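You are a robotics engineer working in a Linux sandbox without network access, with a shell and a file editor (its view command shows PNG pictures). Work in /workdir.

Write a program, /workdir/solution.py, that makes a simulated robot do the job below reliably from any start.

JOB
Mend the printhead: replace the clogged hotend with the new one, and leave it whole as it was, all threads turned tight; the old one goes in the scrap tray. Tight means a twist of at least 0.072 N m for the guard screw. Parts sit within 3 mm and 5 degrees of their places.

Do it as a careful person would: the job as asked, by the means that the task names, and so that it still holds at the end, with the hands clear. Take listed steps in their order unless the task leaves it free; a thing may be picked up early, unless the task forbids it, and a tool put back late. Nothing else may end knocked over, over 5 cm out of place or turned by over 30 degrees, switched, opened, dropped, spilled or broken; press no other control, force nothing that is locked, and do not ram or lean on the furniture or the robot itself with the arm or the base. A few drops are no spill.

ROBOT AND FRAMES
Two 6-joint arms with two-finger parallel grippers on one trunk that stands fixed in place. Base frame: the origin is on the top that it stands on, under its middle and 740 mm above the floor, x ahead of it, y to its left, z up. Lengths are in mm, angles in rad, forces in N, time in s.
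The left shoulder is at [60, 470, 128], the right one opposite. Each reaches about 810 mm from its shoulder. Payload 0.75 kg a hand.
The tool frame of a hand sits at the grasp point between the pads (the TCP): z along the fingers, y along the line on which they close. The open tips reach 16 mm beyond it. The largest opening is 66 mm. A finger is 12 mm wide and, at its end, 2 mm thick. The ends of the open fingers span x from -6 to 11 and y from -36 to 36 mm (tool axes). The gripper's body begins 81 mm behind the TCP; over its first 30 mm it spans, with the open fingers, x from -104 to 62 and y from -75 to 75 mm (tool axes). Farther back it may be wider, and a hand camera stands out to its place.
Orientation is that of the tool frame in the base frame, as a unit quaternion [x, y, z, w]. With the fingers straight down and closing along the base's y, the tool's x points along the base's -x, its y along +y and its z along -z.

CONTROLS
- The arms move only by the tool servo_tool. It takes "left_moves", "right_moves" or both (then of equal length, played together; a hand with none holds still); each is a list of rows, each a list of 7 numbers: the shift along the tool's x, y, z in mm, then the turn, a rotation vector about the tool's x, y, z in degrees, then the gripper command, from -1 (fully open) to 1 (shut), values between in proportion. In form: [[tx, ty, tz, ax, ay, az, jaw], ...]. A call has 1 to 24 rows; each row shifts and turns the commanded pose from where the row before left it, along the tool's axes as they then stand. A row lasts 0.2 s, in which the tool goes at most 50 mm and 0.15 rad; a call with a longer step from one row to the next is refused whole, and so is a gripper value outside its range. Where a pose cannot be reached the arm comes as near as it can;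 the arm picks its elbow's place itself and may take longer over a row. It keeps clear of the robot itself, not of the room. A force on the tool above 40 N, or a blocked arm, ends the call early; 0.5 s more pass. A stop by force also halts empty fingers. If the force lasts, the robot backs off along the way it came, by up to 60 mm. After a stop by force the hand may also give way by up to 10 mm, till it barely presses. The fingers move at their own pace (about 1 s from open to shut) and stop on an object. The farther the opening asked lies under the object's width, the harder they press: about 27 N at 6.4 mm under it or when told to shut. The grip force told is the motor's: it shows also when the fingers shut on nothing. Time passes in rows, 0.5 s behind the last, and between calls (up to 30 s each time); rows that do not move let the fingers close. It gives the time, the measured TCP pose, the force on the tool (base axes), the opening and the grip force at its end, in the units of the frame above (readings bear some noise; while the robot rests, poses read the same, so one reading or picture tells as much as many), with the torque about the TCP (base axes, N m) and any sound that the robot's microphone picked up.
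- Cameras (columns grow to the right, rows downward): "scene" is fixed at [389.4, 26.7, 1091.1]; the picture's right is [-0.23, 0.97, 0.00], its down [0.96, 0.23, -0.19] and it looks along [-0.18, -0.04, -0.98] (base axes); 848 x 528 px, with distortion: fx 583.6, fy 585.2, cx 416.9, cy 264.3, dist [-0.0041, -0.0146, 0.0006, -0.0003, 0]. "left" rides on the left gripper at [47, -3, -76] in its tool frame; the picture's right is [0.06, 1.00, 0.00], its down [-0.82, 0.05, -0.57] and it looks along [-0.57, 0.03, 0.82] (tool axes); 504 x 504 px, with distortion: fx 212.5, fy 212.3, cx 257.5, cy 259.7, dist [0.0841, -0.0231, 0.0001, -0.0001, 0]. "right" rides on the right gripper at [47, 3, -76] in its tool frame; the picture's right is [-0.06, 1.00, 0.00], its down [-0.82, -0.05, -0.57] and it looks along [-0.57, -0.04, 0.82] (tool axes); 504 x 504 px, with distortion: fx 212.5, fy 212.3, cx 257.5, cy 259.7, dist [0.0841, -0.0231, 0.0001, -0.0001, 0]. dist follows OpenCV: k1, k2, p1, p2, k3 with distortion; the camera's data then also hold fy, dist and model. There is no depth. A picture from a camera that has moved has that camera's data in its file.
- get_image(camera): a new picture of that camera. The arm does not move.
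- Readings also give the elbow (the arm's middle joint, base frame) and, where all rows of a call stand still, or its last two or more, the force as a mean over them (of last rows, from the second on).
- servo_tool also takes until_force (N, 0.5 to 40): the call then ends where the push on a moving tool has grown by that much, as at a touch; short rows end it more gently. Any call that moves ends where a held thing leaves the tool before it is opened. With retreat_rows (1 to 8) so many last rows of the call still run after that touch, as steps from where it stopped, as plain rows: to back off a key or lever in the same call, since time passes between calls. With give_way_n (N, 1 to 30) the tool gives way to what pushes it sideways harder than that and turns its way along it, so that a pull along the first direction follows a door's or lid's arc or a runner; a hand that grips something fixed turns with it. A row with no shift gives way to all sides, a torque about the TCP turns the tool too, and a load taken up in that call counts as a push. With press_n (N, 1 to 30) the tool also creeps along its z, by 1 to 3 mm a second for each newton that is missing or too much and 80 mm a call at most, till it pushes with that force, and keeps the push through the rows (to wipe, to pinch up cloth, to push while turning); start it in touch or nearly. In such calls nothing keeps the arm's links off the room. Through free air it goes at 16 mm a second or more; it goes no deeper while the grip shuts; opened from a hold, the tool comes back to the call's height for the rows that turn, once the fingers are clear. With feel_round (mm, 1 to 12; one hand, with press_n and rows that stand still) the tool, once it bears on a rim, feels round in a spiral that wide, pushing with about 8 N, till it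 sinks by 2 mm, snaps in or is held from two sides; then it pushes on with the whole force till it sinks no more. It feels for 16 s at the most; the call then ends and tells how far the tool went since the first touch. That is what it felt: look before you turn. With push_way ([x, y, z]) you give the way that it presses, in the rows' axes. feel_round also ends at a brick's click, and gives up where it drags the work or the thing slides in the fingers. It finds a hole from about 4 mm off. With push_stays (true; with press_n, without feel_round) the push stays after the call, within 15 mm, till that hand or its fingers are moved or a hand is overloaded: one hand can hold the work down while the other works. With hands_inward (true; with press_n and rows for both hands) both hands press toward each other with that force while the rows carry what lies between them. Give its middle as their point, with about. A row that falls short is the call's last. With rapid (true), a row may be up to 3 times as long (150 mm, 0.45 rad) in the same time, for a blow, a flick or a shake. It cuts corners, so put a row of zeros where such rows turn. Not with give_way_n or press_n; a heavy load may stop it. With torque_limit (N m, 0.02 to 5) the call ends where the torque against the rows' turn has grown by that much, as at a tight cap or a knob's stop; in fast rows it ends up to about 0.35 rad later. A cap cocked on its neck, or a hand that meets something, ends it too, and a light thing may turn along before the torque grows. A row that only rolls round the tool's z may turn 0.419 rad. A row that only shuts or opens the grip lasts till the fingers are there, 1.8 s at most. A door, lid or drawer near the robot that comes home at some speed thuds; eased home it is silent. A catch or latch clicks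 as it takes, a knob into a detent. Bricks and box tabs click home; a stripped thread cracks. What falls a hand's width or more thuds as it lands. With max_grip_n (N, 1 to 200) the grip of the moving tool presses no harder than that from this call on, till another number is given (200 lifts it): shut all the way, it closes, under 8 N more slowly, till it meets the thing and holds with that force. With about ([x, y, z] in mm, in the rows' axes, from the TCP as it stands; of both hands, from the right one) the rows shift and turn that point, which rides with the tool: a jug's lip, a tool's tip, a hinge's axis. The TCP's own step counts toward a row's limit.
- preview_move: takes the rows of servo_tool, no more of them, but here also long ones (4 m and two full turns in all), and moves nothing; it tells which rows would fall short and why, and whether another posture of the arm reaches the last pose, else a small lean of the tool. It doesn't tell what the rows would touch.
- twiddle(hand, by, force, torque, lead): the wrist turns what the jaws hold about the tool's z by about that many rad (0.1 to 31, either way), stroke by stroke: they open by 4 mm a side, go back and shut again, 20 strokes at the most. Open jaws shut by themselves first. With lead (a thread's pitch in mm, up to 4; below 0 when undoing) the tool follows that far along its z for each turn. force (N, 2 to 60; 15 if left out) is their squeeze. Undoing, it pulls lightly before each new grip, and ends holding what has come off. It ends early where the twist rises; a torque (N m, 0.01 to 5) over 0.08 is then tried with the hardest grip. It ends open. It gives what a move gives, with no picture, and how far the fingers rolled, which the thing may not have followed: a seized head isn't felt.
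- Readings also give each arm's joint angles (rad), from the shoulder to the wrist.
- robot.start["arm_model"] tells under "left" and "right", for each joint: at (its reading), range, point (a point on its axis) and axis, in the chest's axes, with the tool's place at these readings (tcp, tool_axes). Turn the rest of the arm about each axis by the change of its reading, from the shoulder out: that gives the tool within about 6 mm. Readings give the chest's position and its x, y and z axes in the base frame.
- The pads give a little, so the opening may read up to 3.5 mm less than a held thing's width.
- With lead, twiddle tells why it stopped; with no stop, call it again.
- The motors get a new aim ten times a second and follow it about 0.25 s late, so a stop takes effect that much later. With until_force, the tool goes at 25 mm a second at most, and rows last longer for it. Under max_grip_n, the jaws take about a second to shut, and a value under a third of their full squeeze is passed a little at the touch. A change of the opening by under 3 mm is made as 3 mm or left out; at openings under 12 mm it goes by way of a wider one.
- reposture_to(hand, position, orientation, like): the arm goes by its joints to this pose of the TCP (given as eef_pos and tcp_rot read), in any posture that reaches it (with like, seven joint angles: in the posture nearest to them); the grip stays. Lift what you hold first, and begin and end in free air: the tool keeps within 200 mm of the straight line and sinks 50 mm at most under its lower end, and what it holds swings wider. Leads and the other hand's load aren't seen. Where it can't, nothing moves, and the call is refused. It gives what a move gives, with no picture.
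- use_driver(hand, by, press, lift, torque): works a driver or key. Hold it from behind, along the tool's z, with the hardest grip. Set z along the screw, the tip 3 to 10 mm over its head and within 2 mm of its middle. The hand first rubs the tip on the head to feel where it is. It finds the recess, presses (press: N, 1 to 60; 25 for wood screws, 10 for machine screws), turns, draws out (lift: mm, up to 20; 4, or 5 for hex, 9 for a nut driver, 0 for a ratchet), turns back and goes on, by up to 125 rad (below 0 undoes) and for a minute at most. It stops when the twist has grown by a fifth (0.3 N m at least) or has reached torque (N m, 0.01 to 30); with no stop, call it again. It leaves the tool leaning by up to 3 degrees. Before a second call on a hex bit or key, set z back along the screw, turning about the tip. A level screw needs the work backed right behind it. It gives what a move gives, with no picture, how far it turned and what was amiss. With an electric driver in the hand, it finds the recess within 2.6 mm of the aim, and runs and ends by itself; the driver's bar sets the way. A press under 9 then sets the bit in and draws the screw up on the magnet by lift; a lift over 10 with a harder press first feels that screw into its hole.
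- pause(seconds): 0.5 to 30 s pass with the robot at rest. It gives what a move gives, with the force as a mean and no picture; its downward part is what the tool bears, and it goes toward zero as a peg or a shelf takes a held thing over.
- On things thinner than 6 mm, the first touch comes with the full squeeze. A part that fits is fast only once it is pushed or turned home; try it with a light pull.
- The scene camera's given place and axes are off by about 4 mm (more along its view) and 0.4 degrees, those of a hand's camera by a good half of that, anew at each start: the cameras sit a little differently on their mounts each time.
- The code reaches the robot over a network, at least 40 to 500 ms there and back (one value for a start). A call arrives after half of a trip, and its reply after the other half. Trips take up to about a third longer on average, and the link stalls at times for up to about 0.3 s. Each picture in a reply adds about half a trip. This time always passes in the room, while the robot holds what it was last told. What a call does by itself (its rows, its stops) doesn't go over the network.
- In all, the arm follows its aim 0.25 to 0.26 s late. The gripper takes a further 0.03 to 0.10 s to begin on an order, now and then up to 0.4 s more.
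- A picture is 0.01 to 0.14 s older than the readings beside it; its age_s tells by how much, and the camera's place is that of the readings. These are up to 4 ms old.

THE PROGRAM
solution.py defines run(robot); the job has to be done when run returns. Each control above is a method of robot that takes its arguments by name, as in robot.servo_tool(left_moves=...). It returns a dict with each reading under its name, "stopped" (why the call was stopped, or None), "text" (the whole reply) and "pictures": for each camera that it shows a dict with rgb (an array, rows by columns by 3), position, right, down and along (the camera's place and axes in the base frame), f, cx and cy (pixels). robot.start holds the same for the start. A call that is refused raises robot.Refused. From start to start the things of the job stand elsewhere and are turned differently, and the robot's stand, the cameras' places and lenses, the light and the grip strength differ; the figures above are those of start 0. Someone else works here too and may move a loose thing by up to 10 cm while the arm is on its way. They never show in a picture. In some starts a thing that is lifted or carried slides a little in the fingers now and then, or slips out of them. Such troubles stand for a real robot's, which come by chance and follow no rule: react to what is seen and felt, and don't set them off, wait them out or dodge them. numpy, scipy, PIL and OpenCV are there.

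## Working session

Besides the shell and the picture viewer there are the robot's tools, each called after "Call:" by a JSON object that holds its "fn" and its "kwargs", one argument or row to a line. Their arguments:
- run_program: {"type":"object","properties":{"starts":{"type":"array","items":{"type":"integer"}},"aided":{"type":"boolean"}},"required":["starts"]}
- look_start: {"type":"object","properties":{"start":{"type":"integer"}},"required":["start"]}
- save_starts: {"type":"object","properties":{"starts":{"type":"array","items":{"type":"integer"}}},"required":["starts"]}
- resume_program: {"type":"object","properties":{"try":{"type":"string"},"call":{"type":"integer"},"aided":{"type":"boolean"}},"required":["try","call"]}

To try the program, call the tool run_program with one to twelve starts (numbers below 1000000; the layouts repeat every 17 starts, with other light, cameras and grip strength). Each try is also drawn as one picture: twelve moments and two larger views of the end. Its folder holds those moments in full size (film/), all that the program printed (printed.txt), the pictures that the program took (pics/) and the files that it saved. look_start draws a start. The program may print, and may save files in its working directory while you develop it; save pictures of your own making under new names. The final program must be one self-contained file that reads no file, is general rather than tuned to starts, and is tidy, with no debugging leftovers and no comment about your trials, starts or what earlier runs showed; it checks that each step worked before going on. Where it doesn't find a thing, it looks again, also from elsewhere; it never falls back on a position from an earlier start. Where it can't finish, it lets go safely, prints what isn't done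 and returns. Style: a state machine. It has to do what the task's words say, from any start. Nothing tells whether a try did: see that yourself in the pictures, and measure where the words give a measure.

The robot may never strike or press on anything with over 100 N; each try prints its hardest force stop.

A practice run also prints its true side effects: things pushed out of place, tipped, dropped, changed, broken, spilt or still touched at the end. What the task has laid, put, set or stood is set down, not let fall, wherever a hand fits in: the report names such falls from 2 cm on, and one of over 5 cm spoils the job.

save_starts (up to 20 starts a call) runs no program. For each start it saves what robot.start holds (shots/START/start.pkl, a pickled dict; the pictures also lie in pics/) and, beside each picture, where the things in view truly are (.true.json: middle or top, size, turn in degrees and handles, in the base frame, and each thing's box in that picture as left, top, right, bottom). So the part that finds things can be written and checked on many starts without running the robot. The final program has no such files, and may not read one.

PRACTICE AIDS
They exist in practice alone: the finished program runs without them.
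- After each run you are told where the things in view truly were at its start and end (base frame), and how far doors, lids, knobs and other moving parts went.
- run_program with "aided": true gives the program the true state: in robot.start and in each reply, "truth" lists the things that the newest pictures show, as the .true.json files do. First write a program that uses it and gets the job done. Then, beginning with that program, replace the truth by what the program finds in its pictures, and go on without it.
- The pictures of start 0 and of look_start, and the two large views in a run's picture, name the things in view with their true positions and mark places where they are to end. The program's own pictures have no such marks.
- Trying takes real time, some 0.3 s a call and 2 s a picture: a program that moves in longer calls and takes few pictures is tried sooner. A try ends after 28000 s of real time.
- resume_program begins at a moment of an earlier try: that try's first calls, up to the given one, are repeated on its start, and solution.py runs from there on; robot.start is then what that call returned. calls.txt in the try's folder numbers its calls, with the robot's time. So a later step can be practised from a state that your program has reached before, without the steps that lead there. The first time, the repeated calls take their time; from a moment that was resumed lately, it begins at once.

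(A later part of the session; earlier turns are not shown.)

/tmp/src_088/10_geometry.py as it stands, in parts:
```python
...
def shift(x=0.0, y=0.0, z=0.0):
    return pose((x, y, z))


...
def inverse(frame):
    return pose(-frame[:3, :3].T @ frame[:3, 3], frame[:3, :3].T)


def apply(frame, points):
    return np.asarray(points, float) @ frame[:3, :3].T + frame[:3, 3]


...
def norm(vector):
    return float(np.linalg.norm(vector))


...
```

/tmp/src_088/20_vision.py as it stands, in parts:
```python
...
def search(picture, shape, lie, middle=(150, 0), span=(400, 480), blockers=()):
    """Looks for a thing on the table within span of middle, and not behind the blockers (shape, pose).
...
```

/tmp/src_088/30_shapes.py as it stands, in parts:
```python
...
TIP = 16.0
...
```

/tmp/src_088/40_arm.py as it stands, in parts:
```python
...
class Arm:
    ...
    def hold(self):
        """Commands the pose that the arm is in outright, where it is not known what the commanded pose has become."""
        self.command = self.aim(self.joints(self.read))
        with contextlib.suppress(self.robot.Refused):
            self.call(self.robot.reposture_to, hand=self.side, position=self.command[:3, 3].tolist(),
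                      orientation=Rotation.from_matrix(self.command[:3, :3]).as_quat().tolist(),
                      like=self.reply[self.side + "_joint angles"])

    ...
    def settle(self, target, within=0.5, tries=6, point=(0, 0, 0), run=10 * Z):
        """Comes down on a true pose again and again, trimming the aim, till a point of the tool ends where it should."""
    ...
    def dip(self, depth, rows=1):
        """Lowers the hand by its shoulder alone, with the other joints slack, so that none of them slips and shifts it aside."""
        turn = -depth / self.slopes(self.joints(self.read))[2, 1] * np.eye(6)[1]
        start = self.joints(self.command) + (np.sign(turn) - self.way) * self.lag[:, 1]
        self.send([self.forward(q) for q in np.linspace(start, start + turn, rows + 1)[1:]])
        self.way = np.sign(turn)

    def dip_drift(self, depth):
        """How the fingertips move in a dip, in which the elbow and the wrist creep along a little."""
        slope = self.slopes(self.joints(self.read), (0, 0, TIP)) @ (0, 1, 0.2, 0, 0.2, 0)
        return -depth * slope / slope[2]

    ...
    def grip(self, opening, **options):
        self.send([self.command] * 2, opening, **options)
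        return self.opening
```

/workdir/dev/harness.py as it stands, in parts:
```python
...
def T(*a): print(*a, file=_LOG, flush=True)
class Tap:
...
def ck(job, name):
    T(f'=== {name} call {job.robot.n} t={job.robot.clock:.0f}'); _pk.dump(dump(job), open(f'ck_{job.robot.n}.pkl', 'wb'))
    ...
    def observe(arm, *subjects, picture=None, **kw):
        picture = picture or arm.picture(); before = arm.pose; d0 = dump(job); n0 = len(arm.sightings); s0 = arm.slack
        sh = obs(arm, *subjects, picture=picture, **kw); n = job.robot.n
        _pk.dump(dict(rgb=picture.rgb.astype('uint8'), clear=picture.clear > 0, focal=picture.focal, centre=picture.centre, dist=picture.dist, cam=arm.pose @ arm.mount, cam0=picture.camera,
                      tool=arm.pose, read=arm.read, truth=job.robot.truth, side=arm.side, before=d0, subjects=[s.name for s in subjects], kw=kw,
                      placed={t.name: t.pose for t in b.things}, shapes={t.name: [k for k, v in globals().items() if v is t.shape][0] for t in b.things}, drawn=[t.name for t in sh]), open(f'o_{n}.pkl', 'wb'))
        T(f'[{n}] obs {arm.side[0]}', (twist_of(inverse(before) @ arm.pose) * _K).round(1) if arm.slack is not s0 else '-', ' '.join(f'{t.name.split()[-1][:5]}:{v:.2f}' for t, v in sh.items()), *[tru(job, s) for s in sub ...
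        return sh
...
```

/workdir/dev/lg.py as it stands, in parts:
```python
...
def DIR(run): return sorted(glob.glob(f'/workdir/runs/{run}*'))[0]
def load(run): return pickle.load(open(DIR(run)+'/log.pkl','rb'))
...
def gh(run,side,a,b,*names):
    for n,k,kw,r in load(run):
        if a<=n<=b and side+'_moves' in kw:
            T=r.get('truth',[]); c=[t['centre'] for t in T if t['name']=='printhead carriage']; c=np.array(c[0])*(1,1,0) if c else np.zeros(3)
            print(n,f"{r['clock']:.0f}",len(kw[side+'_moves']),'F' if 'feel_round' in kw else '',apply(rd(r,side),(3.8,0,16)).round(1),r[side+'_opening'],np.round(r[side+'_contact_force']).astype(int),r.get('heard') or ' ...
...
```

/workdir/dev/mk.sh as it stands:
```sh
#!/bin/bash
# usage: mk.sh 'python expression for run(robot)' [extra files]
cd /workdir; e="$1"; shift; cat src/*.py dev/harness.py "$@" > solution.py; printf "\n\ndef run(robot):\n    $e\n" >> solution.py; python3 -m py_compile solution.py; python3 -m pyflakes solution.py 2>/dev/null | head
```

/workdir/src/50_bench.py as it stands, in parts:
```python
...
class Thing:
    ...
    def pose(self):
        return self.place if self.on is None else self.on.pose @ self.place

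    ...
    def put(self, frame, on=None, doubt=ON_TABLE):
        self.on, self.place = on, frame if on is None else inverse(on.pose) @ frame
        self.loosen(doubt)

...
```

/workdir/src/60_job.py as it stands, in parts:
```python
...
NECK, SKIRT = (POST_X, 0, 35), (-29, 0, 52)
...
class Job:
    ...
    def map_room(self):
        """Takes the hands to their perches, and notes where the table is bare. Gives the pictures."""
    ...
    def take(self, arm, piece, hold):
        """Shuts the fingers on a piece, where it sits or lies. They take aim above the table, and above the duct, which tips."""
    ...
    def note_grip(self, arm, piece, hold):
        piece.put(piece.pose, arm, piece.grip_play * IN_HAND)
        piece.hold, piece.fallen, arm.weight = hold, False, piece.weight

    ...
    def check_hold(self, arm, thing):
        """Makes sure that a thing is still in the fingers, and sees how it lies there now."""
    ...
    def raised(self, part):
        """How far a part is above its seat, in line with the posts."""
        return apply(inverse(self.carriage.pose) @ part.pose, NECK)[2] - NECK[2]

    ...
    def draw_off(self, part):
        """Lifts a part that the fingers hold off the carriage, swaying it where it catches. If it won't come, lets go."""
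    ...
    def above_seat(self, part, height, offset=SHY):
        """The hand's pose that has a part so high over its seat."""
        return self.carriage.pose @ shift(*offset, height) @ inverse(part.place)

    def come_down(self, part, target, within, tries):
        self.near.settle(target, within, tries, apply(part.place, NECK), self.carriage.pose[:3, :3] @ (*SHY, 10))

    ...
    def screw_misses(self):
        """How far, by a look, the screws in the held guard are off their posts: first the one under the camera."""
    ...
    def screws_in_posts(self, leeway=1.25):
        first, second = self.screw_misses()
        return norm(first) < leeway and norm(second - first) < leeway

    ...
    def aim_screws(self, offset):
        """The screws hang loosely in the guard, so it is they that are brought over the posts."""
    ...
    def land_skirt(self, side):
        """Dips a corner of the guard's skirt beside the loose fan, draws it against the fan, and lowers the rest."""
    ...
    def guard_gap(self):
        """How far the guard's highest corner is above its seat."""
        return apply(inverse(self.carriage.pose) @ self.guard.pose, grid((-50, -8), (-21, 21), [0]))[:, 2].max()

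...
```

```bash
cd /workdir; cat > dev/x_peck.py <<'E'


def state(j):
    t = j.robot.truth; g = [x for x in t if x['name'] == 'fan guard'][0]; c = [x for x in t if x['name'] == 'printhead carriage'][0]
    out = []
    for s in [x for x in t if x['name'] == 'guard screw']:
        d = np.array(s['centre']) - g['centre']; e = np.array(s['centre']) - c['centre']
        out.append((e[0] + 7 * np.sign(d[0]), e[1] - 30 * np.sign(e[1]), d[2], s['tilt'], norm([abs(d[0]) - 19.3, abs(d[1]) - 30])))
    return g['centre'][2] - 53.5, g['tilt'], out
def fmt(st): return 'h%.1f t%d ' % st[:2] + ' '.join('(%d %d z%d t%d)' % s[:4] for s in st[2])
def prepare(j):
    j.map_room(); j.take(j.near, j.guard, j.guard.holds[0]); j.draw_off(j.guard); j.aim_screws((0, 0)); j.near.dip(-3, 3); ck(j, 'held')
def pecks(j, n, modes, seed=0, reach=(0.8, 2.0)):
    arm, g, rng = j.near, j.guard, np.random.default_rng(seed)
    gone = 0; cnt = {}
    for k in range(n):
        mode, depth = modes[k % len(modes)]
        a, r = rng.uniform(0, 6.28), rng.uniform(*reach); off = r * np.array([np.cos(a), np.sin(a)])
        if mode == 'slow':
            j.come_down(g, j.above_seat(g, depth, off), 9, 1); pre = None
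        else:
            j.come_down(g, j.above_seat(g, 9.3, off - (arm.dip_drift(2.3) @ j.carriage.pose[:3, :3])[:2]), 9, 1); pre = state(j)
            arm.dip(j.raised(g) - depth)
        low, h = state(j), j.raised(g); xy = (apply(inverse(j.carriage.pose) @ g.pose, NECK) - NECK)[:2]
        arm.dip(j.raised(g) - 11, 6); up = state(j)
        bad = sum(s[4] > 3.3 or s[3] > 12 or abs(s[2] - 1) > 1.5 for s in up[2]) + 2 - len(up[2])
        miss = sum(s[2] >= 2 or s[3] > 6 for s in low[2])
        c = cnt.setdefault((mode, depth), [0, 0, 0]); c[0] += 1; c[1] += miss; c[2] += bad > gone
        T('P', k, mode, depth, 'h%.1f' % h, xy.round(1), '|', fmt(pre) if pre else '', '|', fmt(low), '|', fmt(up), 'LOST' if bad > gone else '')
        if bad > gone: print('lost at', k, mode, depth)
        gone = bad
        if gone: break
        if j.near.opening < 47: break
    print(cnt)
E
dev/mk.sh "harness(robot, lambda j: (prepare(j), pecks(j, 40, [('slow',4.5),('fast',4.5)])), resume=('088_start53',161), limit=260)" dev/x_peck.py
```

```text
(no output)
```

Call:
{"fn": "resume_program", "kwargs": {
  "try": "088_start53",
  "call": 161,
  "aided": true
}}

```text
start 53: the program ran to its end; ended at 337 s after 61 calls; force stops 0; side effects: ph guard is still touched; picture: runs/089_start53/film.png
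truly, at the start (base frame, mm): new hotend middle [41.0, -123.0, 11.0], turned -133.0 degrees; fan duct middle [162.0, 70.0, 29.0], turned -90.0 degrees; small fan middle [159.0, 70.0, 49.0], turned -90.0 degrees; fan guard middle [162.0, 70.0, 53.0], turned -90.0 degrees; clogged hotend middle [156.0, 70.0, 23.0], turned -90.0 degrees; scrap tray top [68.0, -275.0, 4.0], turned -90.0 degrees; electric cross screwdriver middle [247.0, -191.0, 159.0], turned -111.0 degrees; cross screwdriver middle [276.0, -113.0, 101.0], turned -111.0 degrees; way bar (green end pushed in: it drives in; red: o middle [252.0, -193.0, 108.0], slid to -5.0 (shut -5.0, open 5.0); tool block middle [261.0, -151.0, 35.0], turned -111.0 degrees; leaflet middle [482.0, 96.0, 133.0], turned -84.0 degrees; printhead carriage middle [188.0, 70.0, 30.0], turned -90.0 degrees; scrap tray middle [68.0, -275.0, 13.0], turned -90.0 degrees; screw block middle [48.0, 240.0, 7.0], turned -90.0 degrees
truly, at the end (base frame, mm): new hotend middle [41.0, -123.0, 11.0], turned -133.0 degrees; fan duct middle [162.0, 70.0, 29.0], turned -90.0 degrees; small fan middle [159.0, 70.0, 49.0], turned -90.0 degrees; fan guard middle [161.0, 70.0, 64.0], turned -90.0 degrees; guard screw middle [181.0, 101.0, 63.0], turned -65.0 degrees; guard screw middle [180.0, 41.0, 65.0], turned 33.0 degrees; clogged hotend middle [156.0, 70.0, 23.0], turned -90.0 degrees; scrap tray top [68.0, -275.0, 4.0], turned -90.0 degrees; printhead carriage middle [188.0, 70.0, 30.0], turned -90.0 degrees; electric cross screwdriver middle [244.0, -189.0, 159.0], turned -114.0 degrees; screw block middle [48.0, 240.0, 7.0], turned -90.0 degrees; cross screwdriver middle [276.0, -113.0, 101.0], turned -111.0 degrees; tool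 block middle [261.0, -151.0, 35.0], turned -111.0 degrees; electric cross screwdriver shaft middle [246.0, -190.0, 55.0], turned to 13119.3 degrees (shut 0.0, open 360.0); leaflet middle [482.0, 96.0, 133.0], turned -84.0 degrees; scrap tray middle [68.0, -275.0, 13.0], turned -90.0 degrees
truly, parts that move: way bar (green end pushed in: it drives in; red: o slides from -5 (shut) to 5 (open) mm: -5 at the start, -5 to -5 on the way, -5 at the end; electric cross screwdriver shaft turns from 0 (shut) to 360 (open) degrees: 13119.3 at the start, 13119.3 to 13119.3 on the way, 13119.3 at the end
lost at 0 slow 4.5
{('slow', 4.5): [1, np.int64(1), np.int64(1)]}
t 337.2 calls 222
```

```bash
cd /workdir; d=$(ls -d runs/* | tail -1); echo $d; grep -E "^P|===|##" $d/trace.txt | cut -c1-200
```

```text
runs/089_start53
=== held call 220 t=334
P 0 slow 4.5 h4.3 [-1.3 -0.3] |  | h4.5 t0 (0 0 z0 t0) (-2 -1 z3 t2) | h10.5 t1 (0 0 z-1 t1) (-1 1 z0 t1) LOST
[222] ## lost at 0 slow 4.5
[222] ## {('slow', 4.5): [1, np.int64(1), np.int64(1)]}
=== end call 222 t=337
[222] ## t 337.2 calls 222
```

```bash
cd /workdir; sed -i 's/abs(s\[2\] - 1) > 1.5/abs(s[2] - 0.3) > 2/' dev/x_peck.py; dev/mk.sh "harness(robot, lambda j: pecks(j, 60, [('slow',4.5),('fast',4.5)]), resume=('089_start53',220), limit=260)" dev/x_peck.py
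```

```text
(no output)
```

Call:
{"fn": "resume_program", "kwargs": {
  "try": "089_start53",
  "call": 220,
  "aided": true
}}

```text
start 53: the program ran to its end; ended at 443 s after 67 calls; force stops 0; side effects: ph guard is still touched; picture: runs/090_start53/film.png
truly, at the start (base frame, mm): new hotend middle [41.0, -123.0, 11.0], turned -133.0 degrees; fan duct middle [162.0, 70.0, 29.0], turned -90.0 degrees; small fan middle [159.0, 70.0, 49.0], turned -90.0 degrees; fan guard middle [162.0, 70.0, 53.0], turned -90.0 degrees; clogged hotend middle [156.0, 70.0, 23.0], turned -90.0 degrees; scrap tray top [68.0, -275.0, 4.0], turned -90.0 degrees; electric cross screwdriver middle [247.0, -191.0, 159.0], turned -111.0 degrees; cross screwdriver middle [276.0, -113.0, 101.0], turned -111.0 degrees; way bar (green end pushed in: it drives in; red: o middle [252.0, -193.0, 108.0], slid to -5.0 (shut -5.0, open 5.0); tool block middle [261.0, -151.0, 35.0], turned -111.0 degrees; leaflet middle [482.0, 96.0, 133.0], turned -84.0 degrees; printhead carriage middle [188.0, 70.0, 30.0], turned -90.0 degrees; scrap tray middle [68.0, -275.0, 13.0], turned -90.0 degrees; screw block middle [48.0, 240.0, 7.0], turned -90.0 degrees
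truly, at the end (base frame, mm): new hotend middle [41.0, -123.0, 11.0], turned -133.0 degrees; neck clamp middle [182.0, 70.0, 35.0], turned -90.0 degrees; fan duct middle [163.0, 70.0, 29.0], turned -90.0 degrees; small fan middle [160.0, 70.0, 49.0], turned -90.0 degrees; fan guard middle [163.0, 70.0, 63.0], turned -89.0 degrees; guard screw middle [181.0, 100.0, 61.0], turned 72.0 degrees; guard screw middle [183.0, 41.0, 66.0], turned -49.0 degrees; clogged hotend middle [157.0, 70.0, 23.0], turned -90.0 degrees; scrap tray top [68.0, -275.0, 4.0], turned -90.0 degrees; printhead carriage middle [188.0, 70.0, 30.0], turned -90.0 degrees; electric cross screwdriver middle [244.0, -189.0, 159.0], turned -114.0 degrees; screw block middle [48.0, 240.0, 7.0], turned -90.0 degrees; cross screwdriver middle [276.0, -113.0, 101.0], turned -111.0 degrees; tool block middle [261.0, -151.0, 35.0], turned -111.0 degrees; leaflet middle [482.0, 96.0, 133.0], turned -84.0 degrees; scrap tray middle [68.0, -275.0, 13.0], turned -90.0 degrees
truly, parts that move: way bar (green end pushed in: it drives in; red: o slides from -5 (shut) to 5 (open) mm: -5 at the start, -5 to -5 on the way, -5 at the end; electric cross screwdriver shaft turns from 0 (shut) to 360 (open) degrees: 13119.3 at the start, 13119.3 to 13119.3 on the way, 13119.3 at the end
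lost at 26 slow 4.5
{('slow', 4.5): [14, np.int64(9), np.int64(1)], ('fast', 4.5): [13, np.int64(3), np.int64(0)]}
t 442.5 calls 287
```

```bash
cd /workdir; d=$(ls -d runs/* | tail -1); echo $d; grep -E "^P|===|##" $d/trace.txt | cut -c1-200
```

```text
runs/090_start53
P 0 slow 4.5 h3.6 [-0.2  0.9] |  | h3.5 t0 (0 0 z1 t0) (0 0 z1 t0) | h10.5 t1 (1 -1 z0 t1) (0 -1 z1 t1) 
P 1 fast 4.5 h5.9 [ 2.  -0.1] | h7.5 t0 (3 -1 z0 t0) (3 -1 z1 t0) | h6.5 t0 (3 -1 z1 t0) (2 -1 z1 t6) | h8.5 t0 (0 0 z0 t0) (0 0 z0 t0) 
P 2 slow 4.5 h3.4 [ 2.8 -1.1] |  | h3.5 t0 (4 -1 z3 t31) (3 -1 z3 t29) | h10.5 t1 (3 -2 z0 t1) (3 -2 z1 t1) 
P 3 fast 4.5 h3.7 [-0.6  0. ] | h8.5 t1 (0 -1 z0 t1) (1 -1 z1 t1) | h4.5 t0 (0 0 z0 t0) (0 0 z0 t0) | h10.5 t0 (0 -1 z0 t0) (0 -1 z0 t0) 
P 4 slow 4.5 h3.4 [-2.7 -0.3] |  | h3.5 t1 (-4 -1 z4 t0) (-4 -1 z4 t3) | h11.5 t2 (-4 -2 z-1 t2) (-3 -2 z1 t2) 
P 5 fast 4.5 h4.1 [ 0.8 -0.8] | h8.5 t0 (0 -1 z0 t0) (0 -1 z0 t0) | h4.5 t0 (0 0 z0 t0) (0 0 z0 t0) | h11.5 t0 (0 0 z0 t0) (0 0 z0 t0) 
P 6 slow 4.5 h3.6 [ 1.5 -0.4] |  | h4.5 t0 (0 0 z0 t0) (0 0 z0 t0) | h11.5 t1 (0 -2 z-1 t1) (0 -2 z1 t1) 
P 7 fast 4.5 h3.9 [0.6 0.7] | h7.5 t0 (-1 1 z0 t0) (-1 1 z1 t0) | h4.5 t1 (0 0 z0 t0) (0 0 z0 t0) | h10.5 t0 (0 0 z0 t0) (0 0 z0 t0) 
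P 8 slow 4.5 h3.5 [1.2 1. ] |  | h4.5 t0 (0 0 z0 t0) (0 0 z0 t0) | h9.5 t0 (0 0 z0 t0) (0 0 z0 t0) 
P 9 fast 4.5 h3.8 [0.7 2.6] | h8.5 t0 (0 0 z0 t0) (0 0 z1 t0) | h4.5 t0 (0 0 z0 t0) (0 0 z0 t0) | h11.5 t0 (0 -1 z0 t0) (0 0 z0 t0) 
P 10 slow 4.5 h3.5 [1.2 0.7] |  | h3.5 t0 (0 0 z1 t0) (0 0 z1 t0) | h9.5 t1 (0 0 z0 t1) (0 0 z1 t1) 
P 11 fast 4.5 h4.0 [-1.2  1.2] | h8.5 t0 (-1 -1 z0 t0) (-1 -1 z0 t0) | h4.5 t1 (0 0 z0 t0) (0 0 z0 t0) | h12.5 t1 (0 -1 z-1 t1) (0 -1 z0 t1) 
P 12 slow 4.5 h3.3 [-0.5  0. ] |  | h3.5 t0 (0 0 z1 t0) (0 0 z1 t0) | h12.5 t2 (0 -2 z-1 t2) (0 -2 z1 t2) 
P 13 fast 4.5 h5.6 [ 3.3 -0.1] | h9.5 t0 (3 1 z0 t0) (3 1 z0 t0) | h6.5 t0 (4 0 z1 t4) (3 0 z1 t0) | h9.5 t1 (4 -1 z-1 t1) (4 -2 z0 t1) 
P 14 slow 4.5 h3.4 [ 0.6 -0.1] |  | h3.5 t1 (1 -2 z2 t14) (0 0 z1 t0) | h7.5 t1 (0 -1 z0 t1) (0 -1 z1 t1) 
P 15 fast 4.5 h6.0 [ 0.7 -0.3] | h8.5 t0 (0 0 z0 t0) (0 -1 z0 t0) | h6.5 t0 (0 -1 z0 t0) (0 -1 z0 t0) | h9.5 t1 (0 -1 z0 t1) (0 -2 z1 t1) 
P 16 slow 4.5 h3.2 [0.1 1.7] |  | h3.5 t1 (0 0 z1 t0) (0 0 z1 t0) | h6.5 t1 (0 0 z-1 t1) (0 0 z0 t1) 
P 17 fast 4.5 h4.1 [-0.1  0.7] | h7.5 t1 (0 -2 z0 t1) (0 -2 z1 t1) | h4.5 t1 (0 0 z0 t0) (0 0 z0 t0) | h11.5 t1 (0 0 z-1 t1) (0 0 z0 t1) 
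P 18 slow 4.5 h3.8 [-0.8  2.2] |  | h4.5 t1 (0 0 z0 t0) (0 0 z0 t0) | h9.5 t2 (0 0 z0 t2) (0 -1 z1 t2) 
P 19 fast 4.5 h3.4 [0.8 2.3] | h8.5 t1 (3 0 z0 t1) (3 -1 z0 t1) | h3.5 t1 (0 0 z1 t0) (0 1 z3 t30) | h11.5 t1 (1 -1 z-1 t1) (1 1 z1 t1) 
P 20 slow 4.5 h3.8 [-0.3  1.4] |  | h4.5 t1 (0 0 z0 t0) (0 0 z0 t0) | h9.5 t1 (0 0 z-1 t1) (0 0 z0 t1) 
P 21 fast 4.5 h3.8 [-0.8  2.3] | h7.5 t1 (0 0 z0 t1) (-1 -1 z1 t1) | h4.5 t0 (0 0 z0 t0) (0 0 z0 t0) | h10.5 t1 (0 0 z-1 t1) (0 0 z0 t1) 
P 22 slow 4.5 h3.7 [-0.6  2.3] |  | h3.5 t0 (0 2 z3 t27) (0 0 z1 t0) | h8.5 t1 (0 1 z0 t1) (-1 1 z0 t1) 
P 23 fast 4.5 h5.9 [-0.6  1.9] | h7.5 t0 (0 0 z0 t0) (0 -1 z0 t0) | h6.5 t0 (-1 2 z1 t8) (0 2 z1 t5) | h10.5 t1 (-2 3 z0 t1) (0 1 z1 t1) 
P 24 slow 4.5 h3.2 [1.8 2.2] |  | h3.5 t0 (2 3 z4 t28) (2 2 z4 t0) | h12.5 t1 (2 2 z-1 t1) (2 0 z1 t1) 
P 25 fast 4.5 h5.0 [ 1.4 -0.4] | h8.5 t0 (1 1 z0 t0) (1 -1 z0 t0) | h5.5 t2 (0 0 z-1 t0) (2 -1 z2 t6) | h10.5 t3 (0 -1 z-1 t3) (1 -2 z2 t3) 
P 26 slow 4.5 h3.4 [1.8 0.8] |  | h3.5 t5 (0 0 z1 t0) (3 2 z4 t0) | h9.5 t5 (0 0 z-2 t5) (2 1 z3 t5) LOST
[287] ## lost at 26 slow 4.5
[287] ## {('slow', 4.5): [14, np.int64(9), np.int64(1)], ('fast', 4.5): [13, np.int64(3), np.int64(0)]}
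=== end call 287 t=442
[287] ## t 442.5 calls 287
```

```bash
cd /workdir; cat >> dev/x_peck.py <<'E'


def pecks2(j, n, modes, seed=0, sigma=0.7):
    arm, g, rng = j.near, j.guard, np.random.default_rng(seed)
    cnt = {}
    for k in range(n):
        mode = modes[k % len(modes)]
        off = rng.normal(size=2) * sigma
        j.come_down(g, j.above_seat(g, 9.3, off - (arm.dip_drift(2.3) @ j.carriage.pose[:3, :3])[:2]), 1.5, 2); seq = [state(j)]
        if mode == 'steps':
            for _ in range(5):
                if j.raised(g) > 6.2: arm.dip(min(1.2, j.raised(g) - 5.8)); seq.append(state(j))
        else:
            arm.dip(j.raised(g) - 5.3); seq.append(state(j))
        low, h = seq[-1], j.raised(g); xy = (apply(inverse(j.carriage.pose) @ g.pose, NECK) - NECK)[:2]
        arm.dip(j.raised(g) - 11, 6); up = state(j)
        bad = len(up[2]) < 2 or any(s[4] > 3.5 or abs(s[3] - up[1]) > 12 for s in up[2])
        miss = any(max(abs(s[0]), abs(s[1])) > 0 or s[3] > 1 for s in low[2])
        c = cnt.setdefault(mode, [0, 0, 0]); c[0] += 1; c[1] += int(miss); c[2] += int(bad)
        T('P', k, mode, 'M' if miss else '-', 'h%.1f' % h, xy.round(1), *[' | ' + fmt(s) for s in seq], '||', fmt(up), 'LOST' if bad else '')
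        if bad: print('lost at', k, mode); break
        if j.near.opening < 47: break
        if up[1] > 2: j.check_hold(arm, g)
    print(cnt)
E
dev/mk.sh "harness(robot, lambda j: pecks2(j, 90, ['steps','shot']), resume=('089_start53',220), limit=600)" dev/x_peck.py
```

```text
(no output)
```

Call:
{"fn": "resume_program", "kwargs": {
  "try": "089_start53",
  "call": 220,
  "aided": true
}}

```text
start 53: the program ran to its end; ended at 408 s after 53 calls; force stops 0; side effects: ph guard is still touched; picture: runs/091_start53/film.png
truly, at the start (base frame, mm): new hotend middle [41.0, -123.0, 11.0], turned -133.0 degrees; fan duct middle [162.0, 70.0, 29.0], turned -90.0 degrees; small fan middle [159.0, 70.0, 49.0], turned -90.0 degrees; fan guard middle [162.0, 70.0, 53.0], turned -90.0 degrees; clogged hotend middle [156.0, 70.0, 23.0], turned -90.0 degrees; scrap tray top [68.0, -275.0, 4.0], turned -90.0 degrees; electric cross screwdriver middle [247.0, -191.0, 159.0], turned -111.0 degrees; cross screwdriver middle [276.0, -113.0, 101.0], turned -111.0 degrees; way bar (green end pushed in: it drives in; red: o middle [252.0, -193.0, 108.0], slid to -5.0 (shut -5.0, open 5.0); tool block middle [261.0, -151.0, 35.0], turned -111.0 degrees; leaflet middle [482.0, 96.0, 133.0], turned -84.0 degrees; printhead carriage middle [188.0, 70.0, 30.0], turned -90.0 degrees; scrap tray middle [68.0, -275.0, 13.0], turned -90.0 degrees; screw block middle [48.0, 240.0, 7.0], turned -90.0 degrees
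truly, at the end (base frame, mm): new hotend middle [41.0, -123.0, 11.0], turned -133.0 degrees; neck clamp middle [182.0, 71.0, 35.0], turned -90.0 degrees; fan duct middle [162.0, 71.0, 29.0], turned -90.0 degrees; small fan middle [159.0, 71.0, 49.0], turned -90.0 degrees; fan guard middle [162.0, 71.0, 64.0], turned -89.0 degrees; guard screw middle [127.0, 114.0, 15.0], turned 97.0 degrees; guard screw middle [211.0, 45.0, 14.0], turned 99.0 degrees; clogged hotend middle [157.0, 69.0, 23.0], turned -87.0 degrees; scrap tray top [68.0, -275.0, 4.0], turned -90.0 degrees; printhead carriage middle [188.0, 70.0, 30.0], turned -90.0 degrees; electric cross screwdriver middle [244.0, -189.0, 159.0], turned -114.0 degrees; screw block middle [48.0, 240.0, 7.0], turned -90.0 degrees; cross screwdriver middle [276.0, -113.0, 101.0], turned -111.0 degrees; tool block middle [261.0, -151.0, 35.0], turned -111.0 degrees; electric cross screwdriver shaft middle [246.0, -190.0, 55.0], turned to 13119.3 degrees (shut 0.0, open 360.0); leaflet middle [482.0, 96.0, 133.0], turned -84.0 degrees
truly, parts that move: way bar (green end pushed in: it drives in; red: o slides from -5 (shut) to 5 (open) mm: -5 at the start, -5 to -5 on the way, -5 at the end; electric cross screwdriver shaft turns from 0 (shut) to 360 (open) degrees: 13119.3 at the start, 13119.3 to 13119.3 on the way, 13119.3 at the end
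lost at 12 steps
{'steps': [7, 6, 1], 'shot': [6, 3, 0]}
t 407.9 calls 273
```

```bash
cd /workdir; d=$(ls -d runs/* | tail -1); echo $d; grep -E "^P" $d/trace.txt | awk '{printf "%s%s%s ", substr($3,1,2),$4,$5}' ; echo;  grep -E "^P|===|##" $d/trace.txt | tail -6 | cut -c1-330
```

```text
runs/091_start53
stMh5.7 shMh4.4 stMh6.1 sh-h3.9 stMh5.8 sh-h4.9 st-h4.3 shMh5.6 stMh5.5 shMh5.1 stMh5.7 sh-h4.1 stMh5.6 
P 11 shot - h4.1 [0.2 0.3]  | h8.5 t1 (0 -2 z-1 t1) (0 -2 z0 t1)  | h4.5 t0 (0 0 z0 t0) (0 0 z0 t0) || h11.5 t1 (0 1 z0 t1) (0 1 z1 t1) 
P 12 steps M h5.6 [-0.6 -0.2]  | h7.5 t1 (1 0 z0 t1) (1 0 z1 t1)  | h6.5 t5 (-60 -15 z8 t71) (22 1 z-41 t101)  | h5.5 t5 (-68 14 z-44 t96) (30 5 z-45 t76) || h10.5 t4 (-68 14 z-49 t96) (30 5 z-50 t76) LOST
[273] ## lost at 12 steps
[273] ## {'steps': [7, 6, 1], 'shot': [6, 3, 0]}
=== end call 273 t=408
[273] ## t 407.9 calls 273
```

```bash
cd /workdir; cat > /tmp/a.py <<'E'
from lg import *
import re
for run in ('086_start35','086_start36','086_start38','086_start42','088_start46','088_start50','088_start52'):
    tr=open(DIR(run)+'/trace.txt').read()
    m=re.search(r'\[(\d+)\] obs[^\n]*\n[^\n]*screw_misses[^\n]*\n[^\n]*screws_in_posts',tr); n=int(m.group(1))
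    L=load(run); side='left' if any('left_moves' in kw for a,k,kw,r in L if n-5<a<n) else 'right'
    print(run,side); gh(run,side,n-8,n+4,'fan guard','guard screw')
gh('091_start53','left',45,52,'fan guard','guard screw')
gh('091_start53','left',268,273,'fan guard','guard screw','carriage')
E
cd dev; PYTHONPATH=$PYTHONPATH:/workdir/dev python3 /tmp/a.py
```

```text
086_start35 left
640 1030 4  [104.2 111.6  63.9] 51.0 [-1 -1  4]   -27 0 64 y-90 t0| -8 31 64 y-27 t0| -9 -29 64 y-155 t0| 
641 1032 4  [106.3 110.3  63. ] 51.0 [-1 -1  3]   -25 -1 63 y-90 t0| -6 29 63 y-27 t0| -6 -31 63 y-155 t0| 
642 1034 4  [105.6 110.5  63.8] 51.0 [ 0 -2  3]   -25 -1 64 y-90 t0| -7 29 64 y-27 t0| -7 -31 64 y-155 t0| 
645 1037 1  [105.8 111.4  60.8] 51.0 [-1  6 -1]   -25 0 61 y-90 t0| -7 30 61 y-27 t0| -7 -30 61 y-155 t0| 
646 1038 1  [105.7 112.   59.6] 51.0 [1 8 0]   -25 1 60 y-90 t1| -7 30 60 y-22 t1| -7 -29 60 y-169 t1| 
649 1041 1  [105.8 111.   59.7] 51.0 [-1  3  2]   -25 0 60 y-90 t1| -7 30 60 y-15 t1| -7 -30 60 y-169 t1| 
650 1042 1  [105.3 112.1  57.7] 51.0 [-2  8  0]   -25 1 58 y-90 t1| -7 30 58 y-13 t0| -7 -30 58 y-169 t0| 
086_start36 left
772 1251 1  [157.4  67.7  58.9] 51.0 [-1  6  1]   -26 1 62 y-90 t1| -7 31 62 y0 t1| -7 -29 62 y-36 t1| 
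773 1252 1  [157.3  67.5  58. ] 51.0 [-1  5  1]   -27 1 61 y-90 t1| -7 31 61 y0 t1| -7 -29 61 y-36 t1| 
774 1253 1  [157.4  67.   57.8] 51.0 [0 2 2]   -26 0 61 y-90 t1| -7 30 61 y0 t1| -7 -30 61 y-36 t1| 
775 1254 1  [157.5  66.4  57.7] 51.0 [0 1 3]   -26 0 61 y-90 t0| -7 30 61 y0 t0| -7 -30 61 y-36 t0| 
776 1255 1  [157.4  66.5  57.5] 51.0 [1 1 3]   -26 0 60 y-90 t0| -7 30 61 y0 t0| -7 -30 61 y-36 t0| 
779 1258 1  [157.5  66.8  55.1] 51.0 [-1  4  2]   -26 0 58 y-90 t0| -7 30 58 y0 t0| -7 -30 58 y-36 t0| 
782 1262 2  [158.5  68.2  54.8] 51.0 [  1 -12  -3]   -25 1 58 y-90 t0| -7 30 58 y0 t0| -7 -30 58 y-36 t0| 
086_start38 left
492 724 4  [ 53.2 155.1  58. ] 51.1 [-1 -1  3]   -25 -1 62 y-90 t0| -7 30 62 y-29 t0| -7 -31 63 y108 t0| 
493 725 4  [ 53.7 155.   59.4] 51.1 [-1 -1  3]   -25 -1 64 y-90 t0| -6 30 64 y-29 t0| -6 -31 64 y108 t0| 
496 728 1  [ 53.8 155.8  56.7] 51.1 [1 5 0]   -25 0 61 y-90 t0| -6 31 62 y-29 t0| -6 -30 61 y108 t0| 
497 729 1  [ 53.8 155.8  56.7] 51.1 [0 4 1]   -25 0 61 y-90 t0| -6 31 62 y-29 t0| -6 -30 61 y108 t0| 
498 730 1  [ 53.9 156.3  55.1] 51.1 [0 5 1]   -25 0 59 y-90 t1| -6 32 61 y-29 t5| -7 -30 59 y116 t1| 
501 732 1  [ 53.8 156.7  53.4] 51.1 [1 6 0]   -25 1 58 y-90 t1| -7 30 58 y-31 t0| -7 -30 58 y116 t0| 
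504 735 1  [ 53.5 157.   53.6] 51.1 [ -1 -10  -4]   -25 1 58 y-89 t1| -7 30 58 y-31 t0| -7 -30 58 y116 t0| 
086_start42 left
894 1290 4  [115.4 121.9  62.3] 50.9 [ 0 -3  4]   -27 -2 63 y-90 t0| -8 29 64 y-97 t0| -8 -31 64 y86 t0| 
895 1292 4  [116.2 122.4  62.5] 50.9 [-1 -2  3]   -26 -1 63 y-90 t0| -7 29 64 y-97 t0| -6 -31 64 y86 t0| 
896 1294 4  [115.7 122.4  60.9] 50.9 [-1 -2  4]   -27 -1 62 y-90 t0| -7 29 62 y-97 t0| -7 -31 62 y86 t0| 
897 1295 4  [115.8 123.8  63. ] 50.9 [ 0 -1  4]   -27 0 64 y-90 t0| -7 30 64 y-97 t0| -7 -29 64 y86 t0| 
898 1296 1  [115.6 124.8  60.4] 50.9 [0 6 0]   -27 1 61 y-90 t1| -7 31 62 y-97 t1| -7 -28 61 y86 t1| 
899 1297 1  [115.2 123.7  60.1] 50.9 [-1  2  1]   -27 0 61 y-90 t1| -8 30 62 y-97 t1| -7 -29 61 y86 t1| 
900 1298 1  [115.4 124.   59.3] 50.9 [-1  4  0]   -27 0 60 y-90 t1| -8 31 61 y-97 t1| -7 -30 60 y87 t1| 
903 1301 1  [115.1 124.2  57.7] 50.9 [0 3 1]   -27 0 58 y-90 t1| -8 31 59 y-97 t1| -7 -30 58 y88 t0| 
906 1304 2  [117.2 123.8  55.4] 50.9 [ 0 -9  0]   -25 0 56 y-90 t0| -7 30 58 y-97 t0| -7 -30 58 y88 t0| 
088_start46 left
590 814 4  [166.4 122.4  60. ] 51.1 [-1 -2  4]   -25 2 62 y-91 t0| -6 31 62 y47 t0| -6 -29 62 y-159 t0| 
591 816 4  [165.6 119.2  60.3] 51.1 [ 0 -2  4]   -26 -1 63 y-91 t0| -7 28 63 y47 t0| -7 -32 63 y-159 t0| 
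592 817 4  [166.  120.7  60.7] 51.1 [ 0 -1  4]   -26 0 63 y-91 t0| -6 29 63 y47 t0| -7 -31 63 y-159 t0| 
595 820 1  [166.3 122.4  57.6] 51.1 [-2  9 -1]   -26 2 60 y-91 t1| -7 31 60 y47 t1| -7 -29 59 y-159 t1| 
598 822 1  [166.3 122.   57.8] 51.1 [0 6 0]   -25 1 60 y-91 t1| -7 30 60 y47 t1| -7 -30 60 y-159 t1| 
599 823 1  [166.3 121.7  57.7] 51.1 [0 5 1]   -25 1 60 y-91 t1| -7 30 60 y47 t1| -7 -30 60 y-159 t1| 
600 824 1  [166.1 121.9  56.4] 51.1 [-1  6  0]   -26 1 58 y-91 t1| -7 31 59 y72 t1| -7 -30 58 y-159 t0| 
088_start50 left
565 954 4  [110.6 113.3  60.7] 50.8 [ 1 -2  3]   -25 -2 62 y-91 t0| -6 28 63 y-59 t0| -7 -31 63 y140 t0| 
566 956 4  [109.2 113.2  60.8] 50.8 [-1 -2  4]   -26 -2 62 y-90 t0| -8 28 63 y-59 t0| -8 -31 63 y140 t0| 
569 959 1  [109.5 114.3  58.5] 50.8 [ 0  7 -1]   -26 -1 60 y-90 t1| -8 30 61 y-59 t1| -8 -30 60 y140 t1| 
570 960 1  [109.5 114.3  58.2] 50.8 [-1  6  0]   -26 -1 60 y-90 t1| -8 30 61 y-59 t1| -8 -30 60 y140 t1| 
571 961 1  [109.5 114.2  58. ] 50.8 [-1  6  0]   -26 -1 60 y-90 t0| -7 30 60 y-54 t0| -8 -30 60 y140 t0| 
574 965 1  [109.4 113.9  56.8] 50.8 [-1  7  1]   -26 -1 59 y-90 t1| -7 29 59 y-58 t1| -7 -30 58 y140 t0| 
575 966 1  [109.4 113.9  56.7] 50.8 [0 2 2]   -26 -1 58 y-90 t1| -7 29 59 y-58 t1| -7 -30 58 y140 t0| 
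088_start52 left
641 935 4  [104.9 109.4  61.8] 50.9 [ 0 -1  3]   -26 -1 62 y-90 t0| -7 30 62 y145 t0| -7 -30 62 y72 t0| 
642 937 4  [104.9 108.   61.9] 50.9 [ 0 -2  4]   -26 -2 62 y-90 t0| -7 29 62 y144 t0| -7 -32 62 y72 t0| 
643 938 4  [105.9 106.6  62.3] 50.9 [ 0 -1  4]   -25 -4 62 y-90 t1| -6 27 63 y144 t1| -6 -33 63 y72 t1| 
644 940 4  [105.1 108.8  63.2] 50.9 [ 0 -2  4]   -26 -2 63 y-90 t0| -6 29 63 y144 t0| -7 -31 63 y72 t0| 
647 943 1  [105.4 110.1  59.7] 50.9 [ 0  7 -1]   -25 0 60 y-90 t1| -6 31 61 y144 t1| -6 -29 60 y72 t1| 
650 946 1  [105.3 109.8  59.8] 50.9 [1 4 1]   -25 0 60 y-90 t1| -6 31 61 y144 t1| -6 -30 60 y72 t1| 
651 946 1  [105.2 109.4  59.7] 50.9 [-1  2  2]   -25 -1 60 y-90 t0| -6 30 60 y124 t2| -6 -30 60 y72 t0| 
652 947 1  [105.4 110.4  57.9] 50.9 [0 5 0]   -25 0 58 y-90 t0| -7 30 58 y120 t0| -7 -30 58 y72 t0| 
268 400 1  [157.9  68.   54.2] 51.2 [1 3 2]   -26 0 58 y-91 t0| -7 30 58 y92 t0| -7 -30 58 y59 t0| 0 0 30 y-90 t0| 
269 402 6  [157.8  68.4  61.6] 50.9 [ 1 -3 -5]   -26 0 65 y-91 t1| -7 31 65 y92 t1| -7 -29 66 y59 t1| 0 0 30 y-90 t0| 
270 404 4  [159.1  68.   57.6] 50.9 [-1  0  2]   -25 0 61 y-92 t1| -6 30 61 y92 t1| -6 -30 62 y59 t1| 0 0 30 y-90 t0| 
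271 405 1  [157.5  68.2  56.7] 51.2 [-2  5  0]   -26 1 60 y-89 t5| -53 15 68 y20 t71| 15 -29 19 y124 t101| 0 0 30 y-90 t0| 
272 406 1  [157.1  67.6  55.7] 51.2 [-2  7  1]   -27 1 59 y-89 t5| -61 44 15 y97 t96| 23 -25 14 y99 t76| 0 0 30 y-90 t0| 
273 408 6  [157.6  67.9  61.2] 51.2 [ 1 -5 -4]   -26 1 64 y-89 t4| -61 44 15 y97 t96| 23 -25 14 y99 t76| 0 0 30 y-90 t0| 
```

```bash
cd /workdir; cat >> dev/x_peck.py <<'E'


def drops(j, n, seed=0, sigma=0.0, skirt=True):
    arm, g, rng = j.near, j.guard, np.random.default_rng(seed)
    arm.dip_drift = lambda depth: np.zeros(3)
    def lost(st): return len(st[2]) < 2 or any(s[4] > 3.5 or s[3] > 40 for s in st[2])
    for k in range(n):
        if sigma: j.come_down(g, j.above_seat(g, 9.3, rng.normal(size=2) * sigma), 1.5, 2); m = ''
        else: j.aim_screws((0, 0))
        seq = [state(j)]
        arm.grip(62); seq.append(state(j))
        if lost(seq[-1]): T('D', k, *[' | ' + fmt(s) for s in seq], 'LOST'); print('lost', k); return
        g.put(j.carriage.pose @ shift(0, 0, 3), j.carriage, (1, 1, 2, 0.04, 0.04, 0.015))
        share = j.bench.observe(arm, g)[g]; gap = j.guard_gap()
        grasp = g.hold.grasps[0]
        arm.settle(g.pose @ grasp, 0.7, 4, (0, 0, TIP)); arm.grip(0); j.note_grip(arm, g, g.hold); seq.append(state(j))
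        j.check_hold(arm, g)
        inn = j.screws_in_posts(); g2 = None
        if inn and skirt and gap > 2:
            j.land_skirt((1, -1)[k % 2]); g2 = j.guard_gap(); seq.append(state(j))
        arm.dip(j.raised(g) - 11, 6); seq.append(state(j))
        T('D', k, 'share %.2f gap %.1f' % (share, gap), inn, g2 and round(g2, 1), *[' | ' + fmt(s) for s in seq])
        if lost(seq[-1]): print('lost later', k); return
        j.check_hold(arm, g)
E
dev/mk.sh "harness(robot, lambda j: drops(j, 12), resume=('089_start53',220), limit=620)" dev/x_peck.py
```

```text
(no output)
```

Call:
{"fn": "resume_program", "kwargs": {
  "try": "089_start53",
  "call": 220,
  "aided": true
}}

```text
start 53: the program crashed; ended at 338 s after 4 calls; force stops 0; side effects: ph guard is still touched; picture: runs/092_start53/film.png
truly, at the start (base frame, mm): new hotend middle [41.0, -123.0, 11.0], turned -133.0 degrees; fan duct middle [162.0, 70.0, 29.0], turned -90.0 degrees; small fan middle [159.0, 70.0, 49.0], turned -90.0 degrees; fan guard middle [162.0, 70.0, 53.0], turned -90.0 degrees; clogged hotend middle [156.0, 70.0, 23.0], turned -90.0 degrees; scrap tray top [68.0, -275.0, 4.0], turned -90.0 degrees; electric cross screwdriver middle [247.0, -191.0, 159.0], turned -111.0 degrees; cross screwdriver middle [276.0, -113.0, 101.0], turned -111.0 degrees; way bar (green end pushed in: it drives in; red: o middle [252.0, -193.0, 108.0], slid to -5.0 (shut -5.0, open 5.0); tool block middle [261.0, -151.0, 35.0], turned -111.0 degrees; leaflet middle [482.0, 96.0, 133.0], turned -84.0 degrees; printhead carriage middle [188.0, 70.0, 30.0], turned -90.0 degrees; scrap tray middle [68.0, -275.0, 13.0], turned -90.0 degrees; screw block middle [48.0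, 240.0, 7.0], turned -90.0 degrees
truly, at the end (base frame, mm): new hotend middle [41.0, -123.0, 11.0], turned -133.0 degrees; neck clamp middle [181.0, 70.0, 35.0], turned -90.0 degrees; fan duct middle [162.0, 70.0, 29.0], turned -90.0 degrees; small fan middle [159.0, 71.0, 49.0], turned -90.0 degrees; fan guard middle [136.0, 73.0, 72.0], turned -90.0 degrees; guard screw middle [154.0, 102.0, 72.0], turned -48.0 degrees; guard screw middle [154.0, 42.0, 72.0], turned 36.0 degrees; clogged hotend middle [156.0, 70.0, 23.0], turned -90.0 degrees; scrap tray top [68.0, -275.0, 4.0], turned -90.0 degrees; printhead carriage middle [188.0, 70.0, 30.0], turned -90.0 degrees; screw block middle [48.0, 240.0, 7.0], turned -90.0 degrees; electric cross screwdriver middle [244.0, -189.0, 159.0], turned -114.0 degrees; cross screwdriver middle [276.0, -113.0, 101.0], turned -111.0 degrees; tool block middle [261.0, -151.0, 35.0], turned -111.0 degrees; electric cross screwdriver shaft middle [246.0, -190.0, 55.0], turned to 13119.3 degrees (shut 0.0, open 360.0); scrap tray middle [68.0, -275.0, 13.0], turned -90.0 degrees
truly, parts that move: way bar (green end pushed in: it drives in; red: o slides from -5 (shut) to 5 (open) mm: -5 at the start, -5 to -5 on the way, -5 at the end; electric cross screwdriver shaft turns from 0 (shut) to 360 (open) degrees: 13119.3 at the start, 13119.3 to 13119.3 on the way, 13119.3 at the end
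Traceback (most recent call last):
  File "solution.py", line 2076, in aim_screws
    self.check_hold(arm, guard)
    ~~~~~~~~~~~~~~~^^^^^^^^^^^^
  File "solution.py", line 1818, in check_hold
    share = self.bench.observe(arm, thing, picture=picture)[thing]
            ~~~~~~~~~~~~~~~~~~^^^^^^^^^^^^^^^^^^^^^^^^^^^^^
  File "solution.py", line 2551, in observe
    _pk.dump(dict(rgb=picture.rgb.astype('uint8'), clear=picture.clear > 0, focal=picture.focal, centre=picture.centre, dist=picture.dist, cam=arm.pose @ arm.mount, cam0=picture.camera,
    ~~~~~~~~^^^^^^^^^^^^^^^^^^^^^^^^^^^^^^^^^^^^^^^^^^^^^^^^^^^^^^^^^^^^^^^^^^^^^^^^^^^^^^^^^^^^^^^^^^^^^^^^^^^^^^^^^^^^^^^^^^^^^^^^^^^^^^^^^^^^^^^^^^^^^^^^^^^^^^^^^^^^^^^^^^^^^^^^^^^^^
AttributeError: Can't get local object 'drops.<locals>.<lambda>'
Traceback (most recent call last):
  File "solution.py", line 2676, in run
    harness(robot, lambda j: drops(j, 12), resume=('089_start53',220), limit=620)
    ~~~~~~~^^^^^^^^^^^^^^^^^^^^^^^^^^^^^^^^^^^^^^^^^^^^^^^^^^^^^^^^^^^^^^^^^^^^^^
  File "solution.py", line 2590, in harness
    finally: ck(job, 'end'); _pk.dump(job.robot.log, open('log.pkl', 'wb')); print('t', job.robot.clock, 'calls', job.robot.n)
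             ~~^^^^^^^^^^^^
  File "solution.py", line 2538, in ck
    T(f'=== {name} call {job.robot.n} t={job.robot.clock:.0f}'); _pk.dump(dump(job), open(f'ck_{job.robot.n}.pkl', 'wb'))
                                                                 ~~~~~~~~^^^^^^^^^^^^^^^^^^^^^^^^^^^^^^^^^^^^^^^^^^^^^^^^
AttributeError: Can't get local object 'drops.<locals>.<lambda>'
```

```bash
cd /workdir; d=$(ls -d runs/* | tail -1); echo $d; grep -E "^D|##|Error" $d/trace.txt | cut -c1-330
```

```text
runs/092_start53
AttributeError: Can't get local object 'drops.<locals>.<lambda>'
```

```bash
cd /workdir; sed -i 's/    arm.dip_drift = lambda depth: np.zeros(3)/    Arm.dip_drift = lambda s, depth: np.zeros(3)/' dev/x_peck.py; dev/mk.sh "harness(robot, lambda j: drops(j, 12), resume=('089_start53',220), limit=620)" dev/x_peck.py
```

```text
(no output)
```

Call:
{"fn": "resume_program", "kwargs": {
  "try": "089_start53",
  "call": 220,
  "aided": true
}}

```text
start 53: the program ran to its end; ended at 992 s after 508 calls; force stops 0; side effects: none; picture: runs/093_start53/film.png
truly, at the start (base frame, mm): new hotend middle [41.0, -123.0, 11.0], turned -133.0 degrees; fan duct middle [162.0, 70.0, 29.0], turned -90.0 degrees; small fan middle [159.0, 70.0, 49.0], turned -90.0 degrees; fan guard middle [162.0, 70.0, 53.0], turned -90.0 degrees; clogged hotend middle [156.0, 70.0, 23.0], turned -90.0 degrees; scrap tray top [68.0, -275.0, 4.0], turned -90.0 degrees; electric cross screwdriver middle [247.0, -191.0, 159.0], turned -111.0 degrees; cross screwdriver middle [276.0, -113.0, 101.0], turned -111.0 degrees; way bar (green end pushed in: it drives in; red: o middle [252.0, -193.0, 108.0], slid to -5.0 (shut -5.0, open 5.0); tool block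 middle [261.0, -151.0, 35.0], turned -111.0 degrees; leaflet middle [482.0, 96.0, 133.0], turned -84.0 degrees; printhead carriage middle [188.0, 70.0, 30.0], turned -90.0 degrees; scrap tray middle [68.0, -275.0, 13.0], turned -90.0 degrees; screw block middle [48.0, 240.0, 7.0], turned -90.0 degrees
truly, at the end (base frame, mm): new hotend middle [41.0, -123.0, 11.0], turned -133.0 degrees; fan duct middle [162.0, 71.0, 29.0], turned -91.0 degrees; small fan middle [159.0, 71.0, 49.0], turned -90.0 degrees; fan guard middle [162.0, 69.0, 56.0], turned -89.0 degrees; guard screw middle [197.0, -114.0, 4.0], turned -22.0 degrees; guard screw middle [181.0, 40.0, 58.0], turned 105.0 degrees; clogged hotend middle [156.0, 70.0, 23.0], turned -90.0 degrees; scrap tray top [68.0, -275.0, 4.0], turned -90.0 degrees; printhead carriage middle [188.0, 70.0, 30.0], turned -90.0 degrees; electric cross screwdriver middle [244.0, -189.0, 159.0], turned -114.0 degrees; screw block middle [48.0, 240.0, 7.0], turned -90.0 degrees; cross screwdriver middle [276.0, -113.0, 101.0], turned -111.0 degrees; tool block middle [261.0, -151.0, 35.0], turned -111.0 degrees; electric cross screwdriver shaft middle [246.0, -190.0, 55.0], turned to 13119.3 degrees (shut 0.0, open 360.0); leaflet middle [482.0, 96.0, 133.0], turned -84.0 degrees; scrap tray middle [68.0, -275.0, 13.0], turned -90.0 degrees
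truly, parts that move: way bar (green end pushed in: it drives in; red: o slides from -5 (shut) to 5 (open) mm: -5 at the start, -5 to -5 on the way, -5 at the end; electric cross screwdriver shaft turns from 0 (shut) to 360 (open) degrees: 13119.3 at the start, 13119.3 to 13119.3 on the way, 13119.3 at the end
lost 11
t 991.7 calls 728
```

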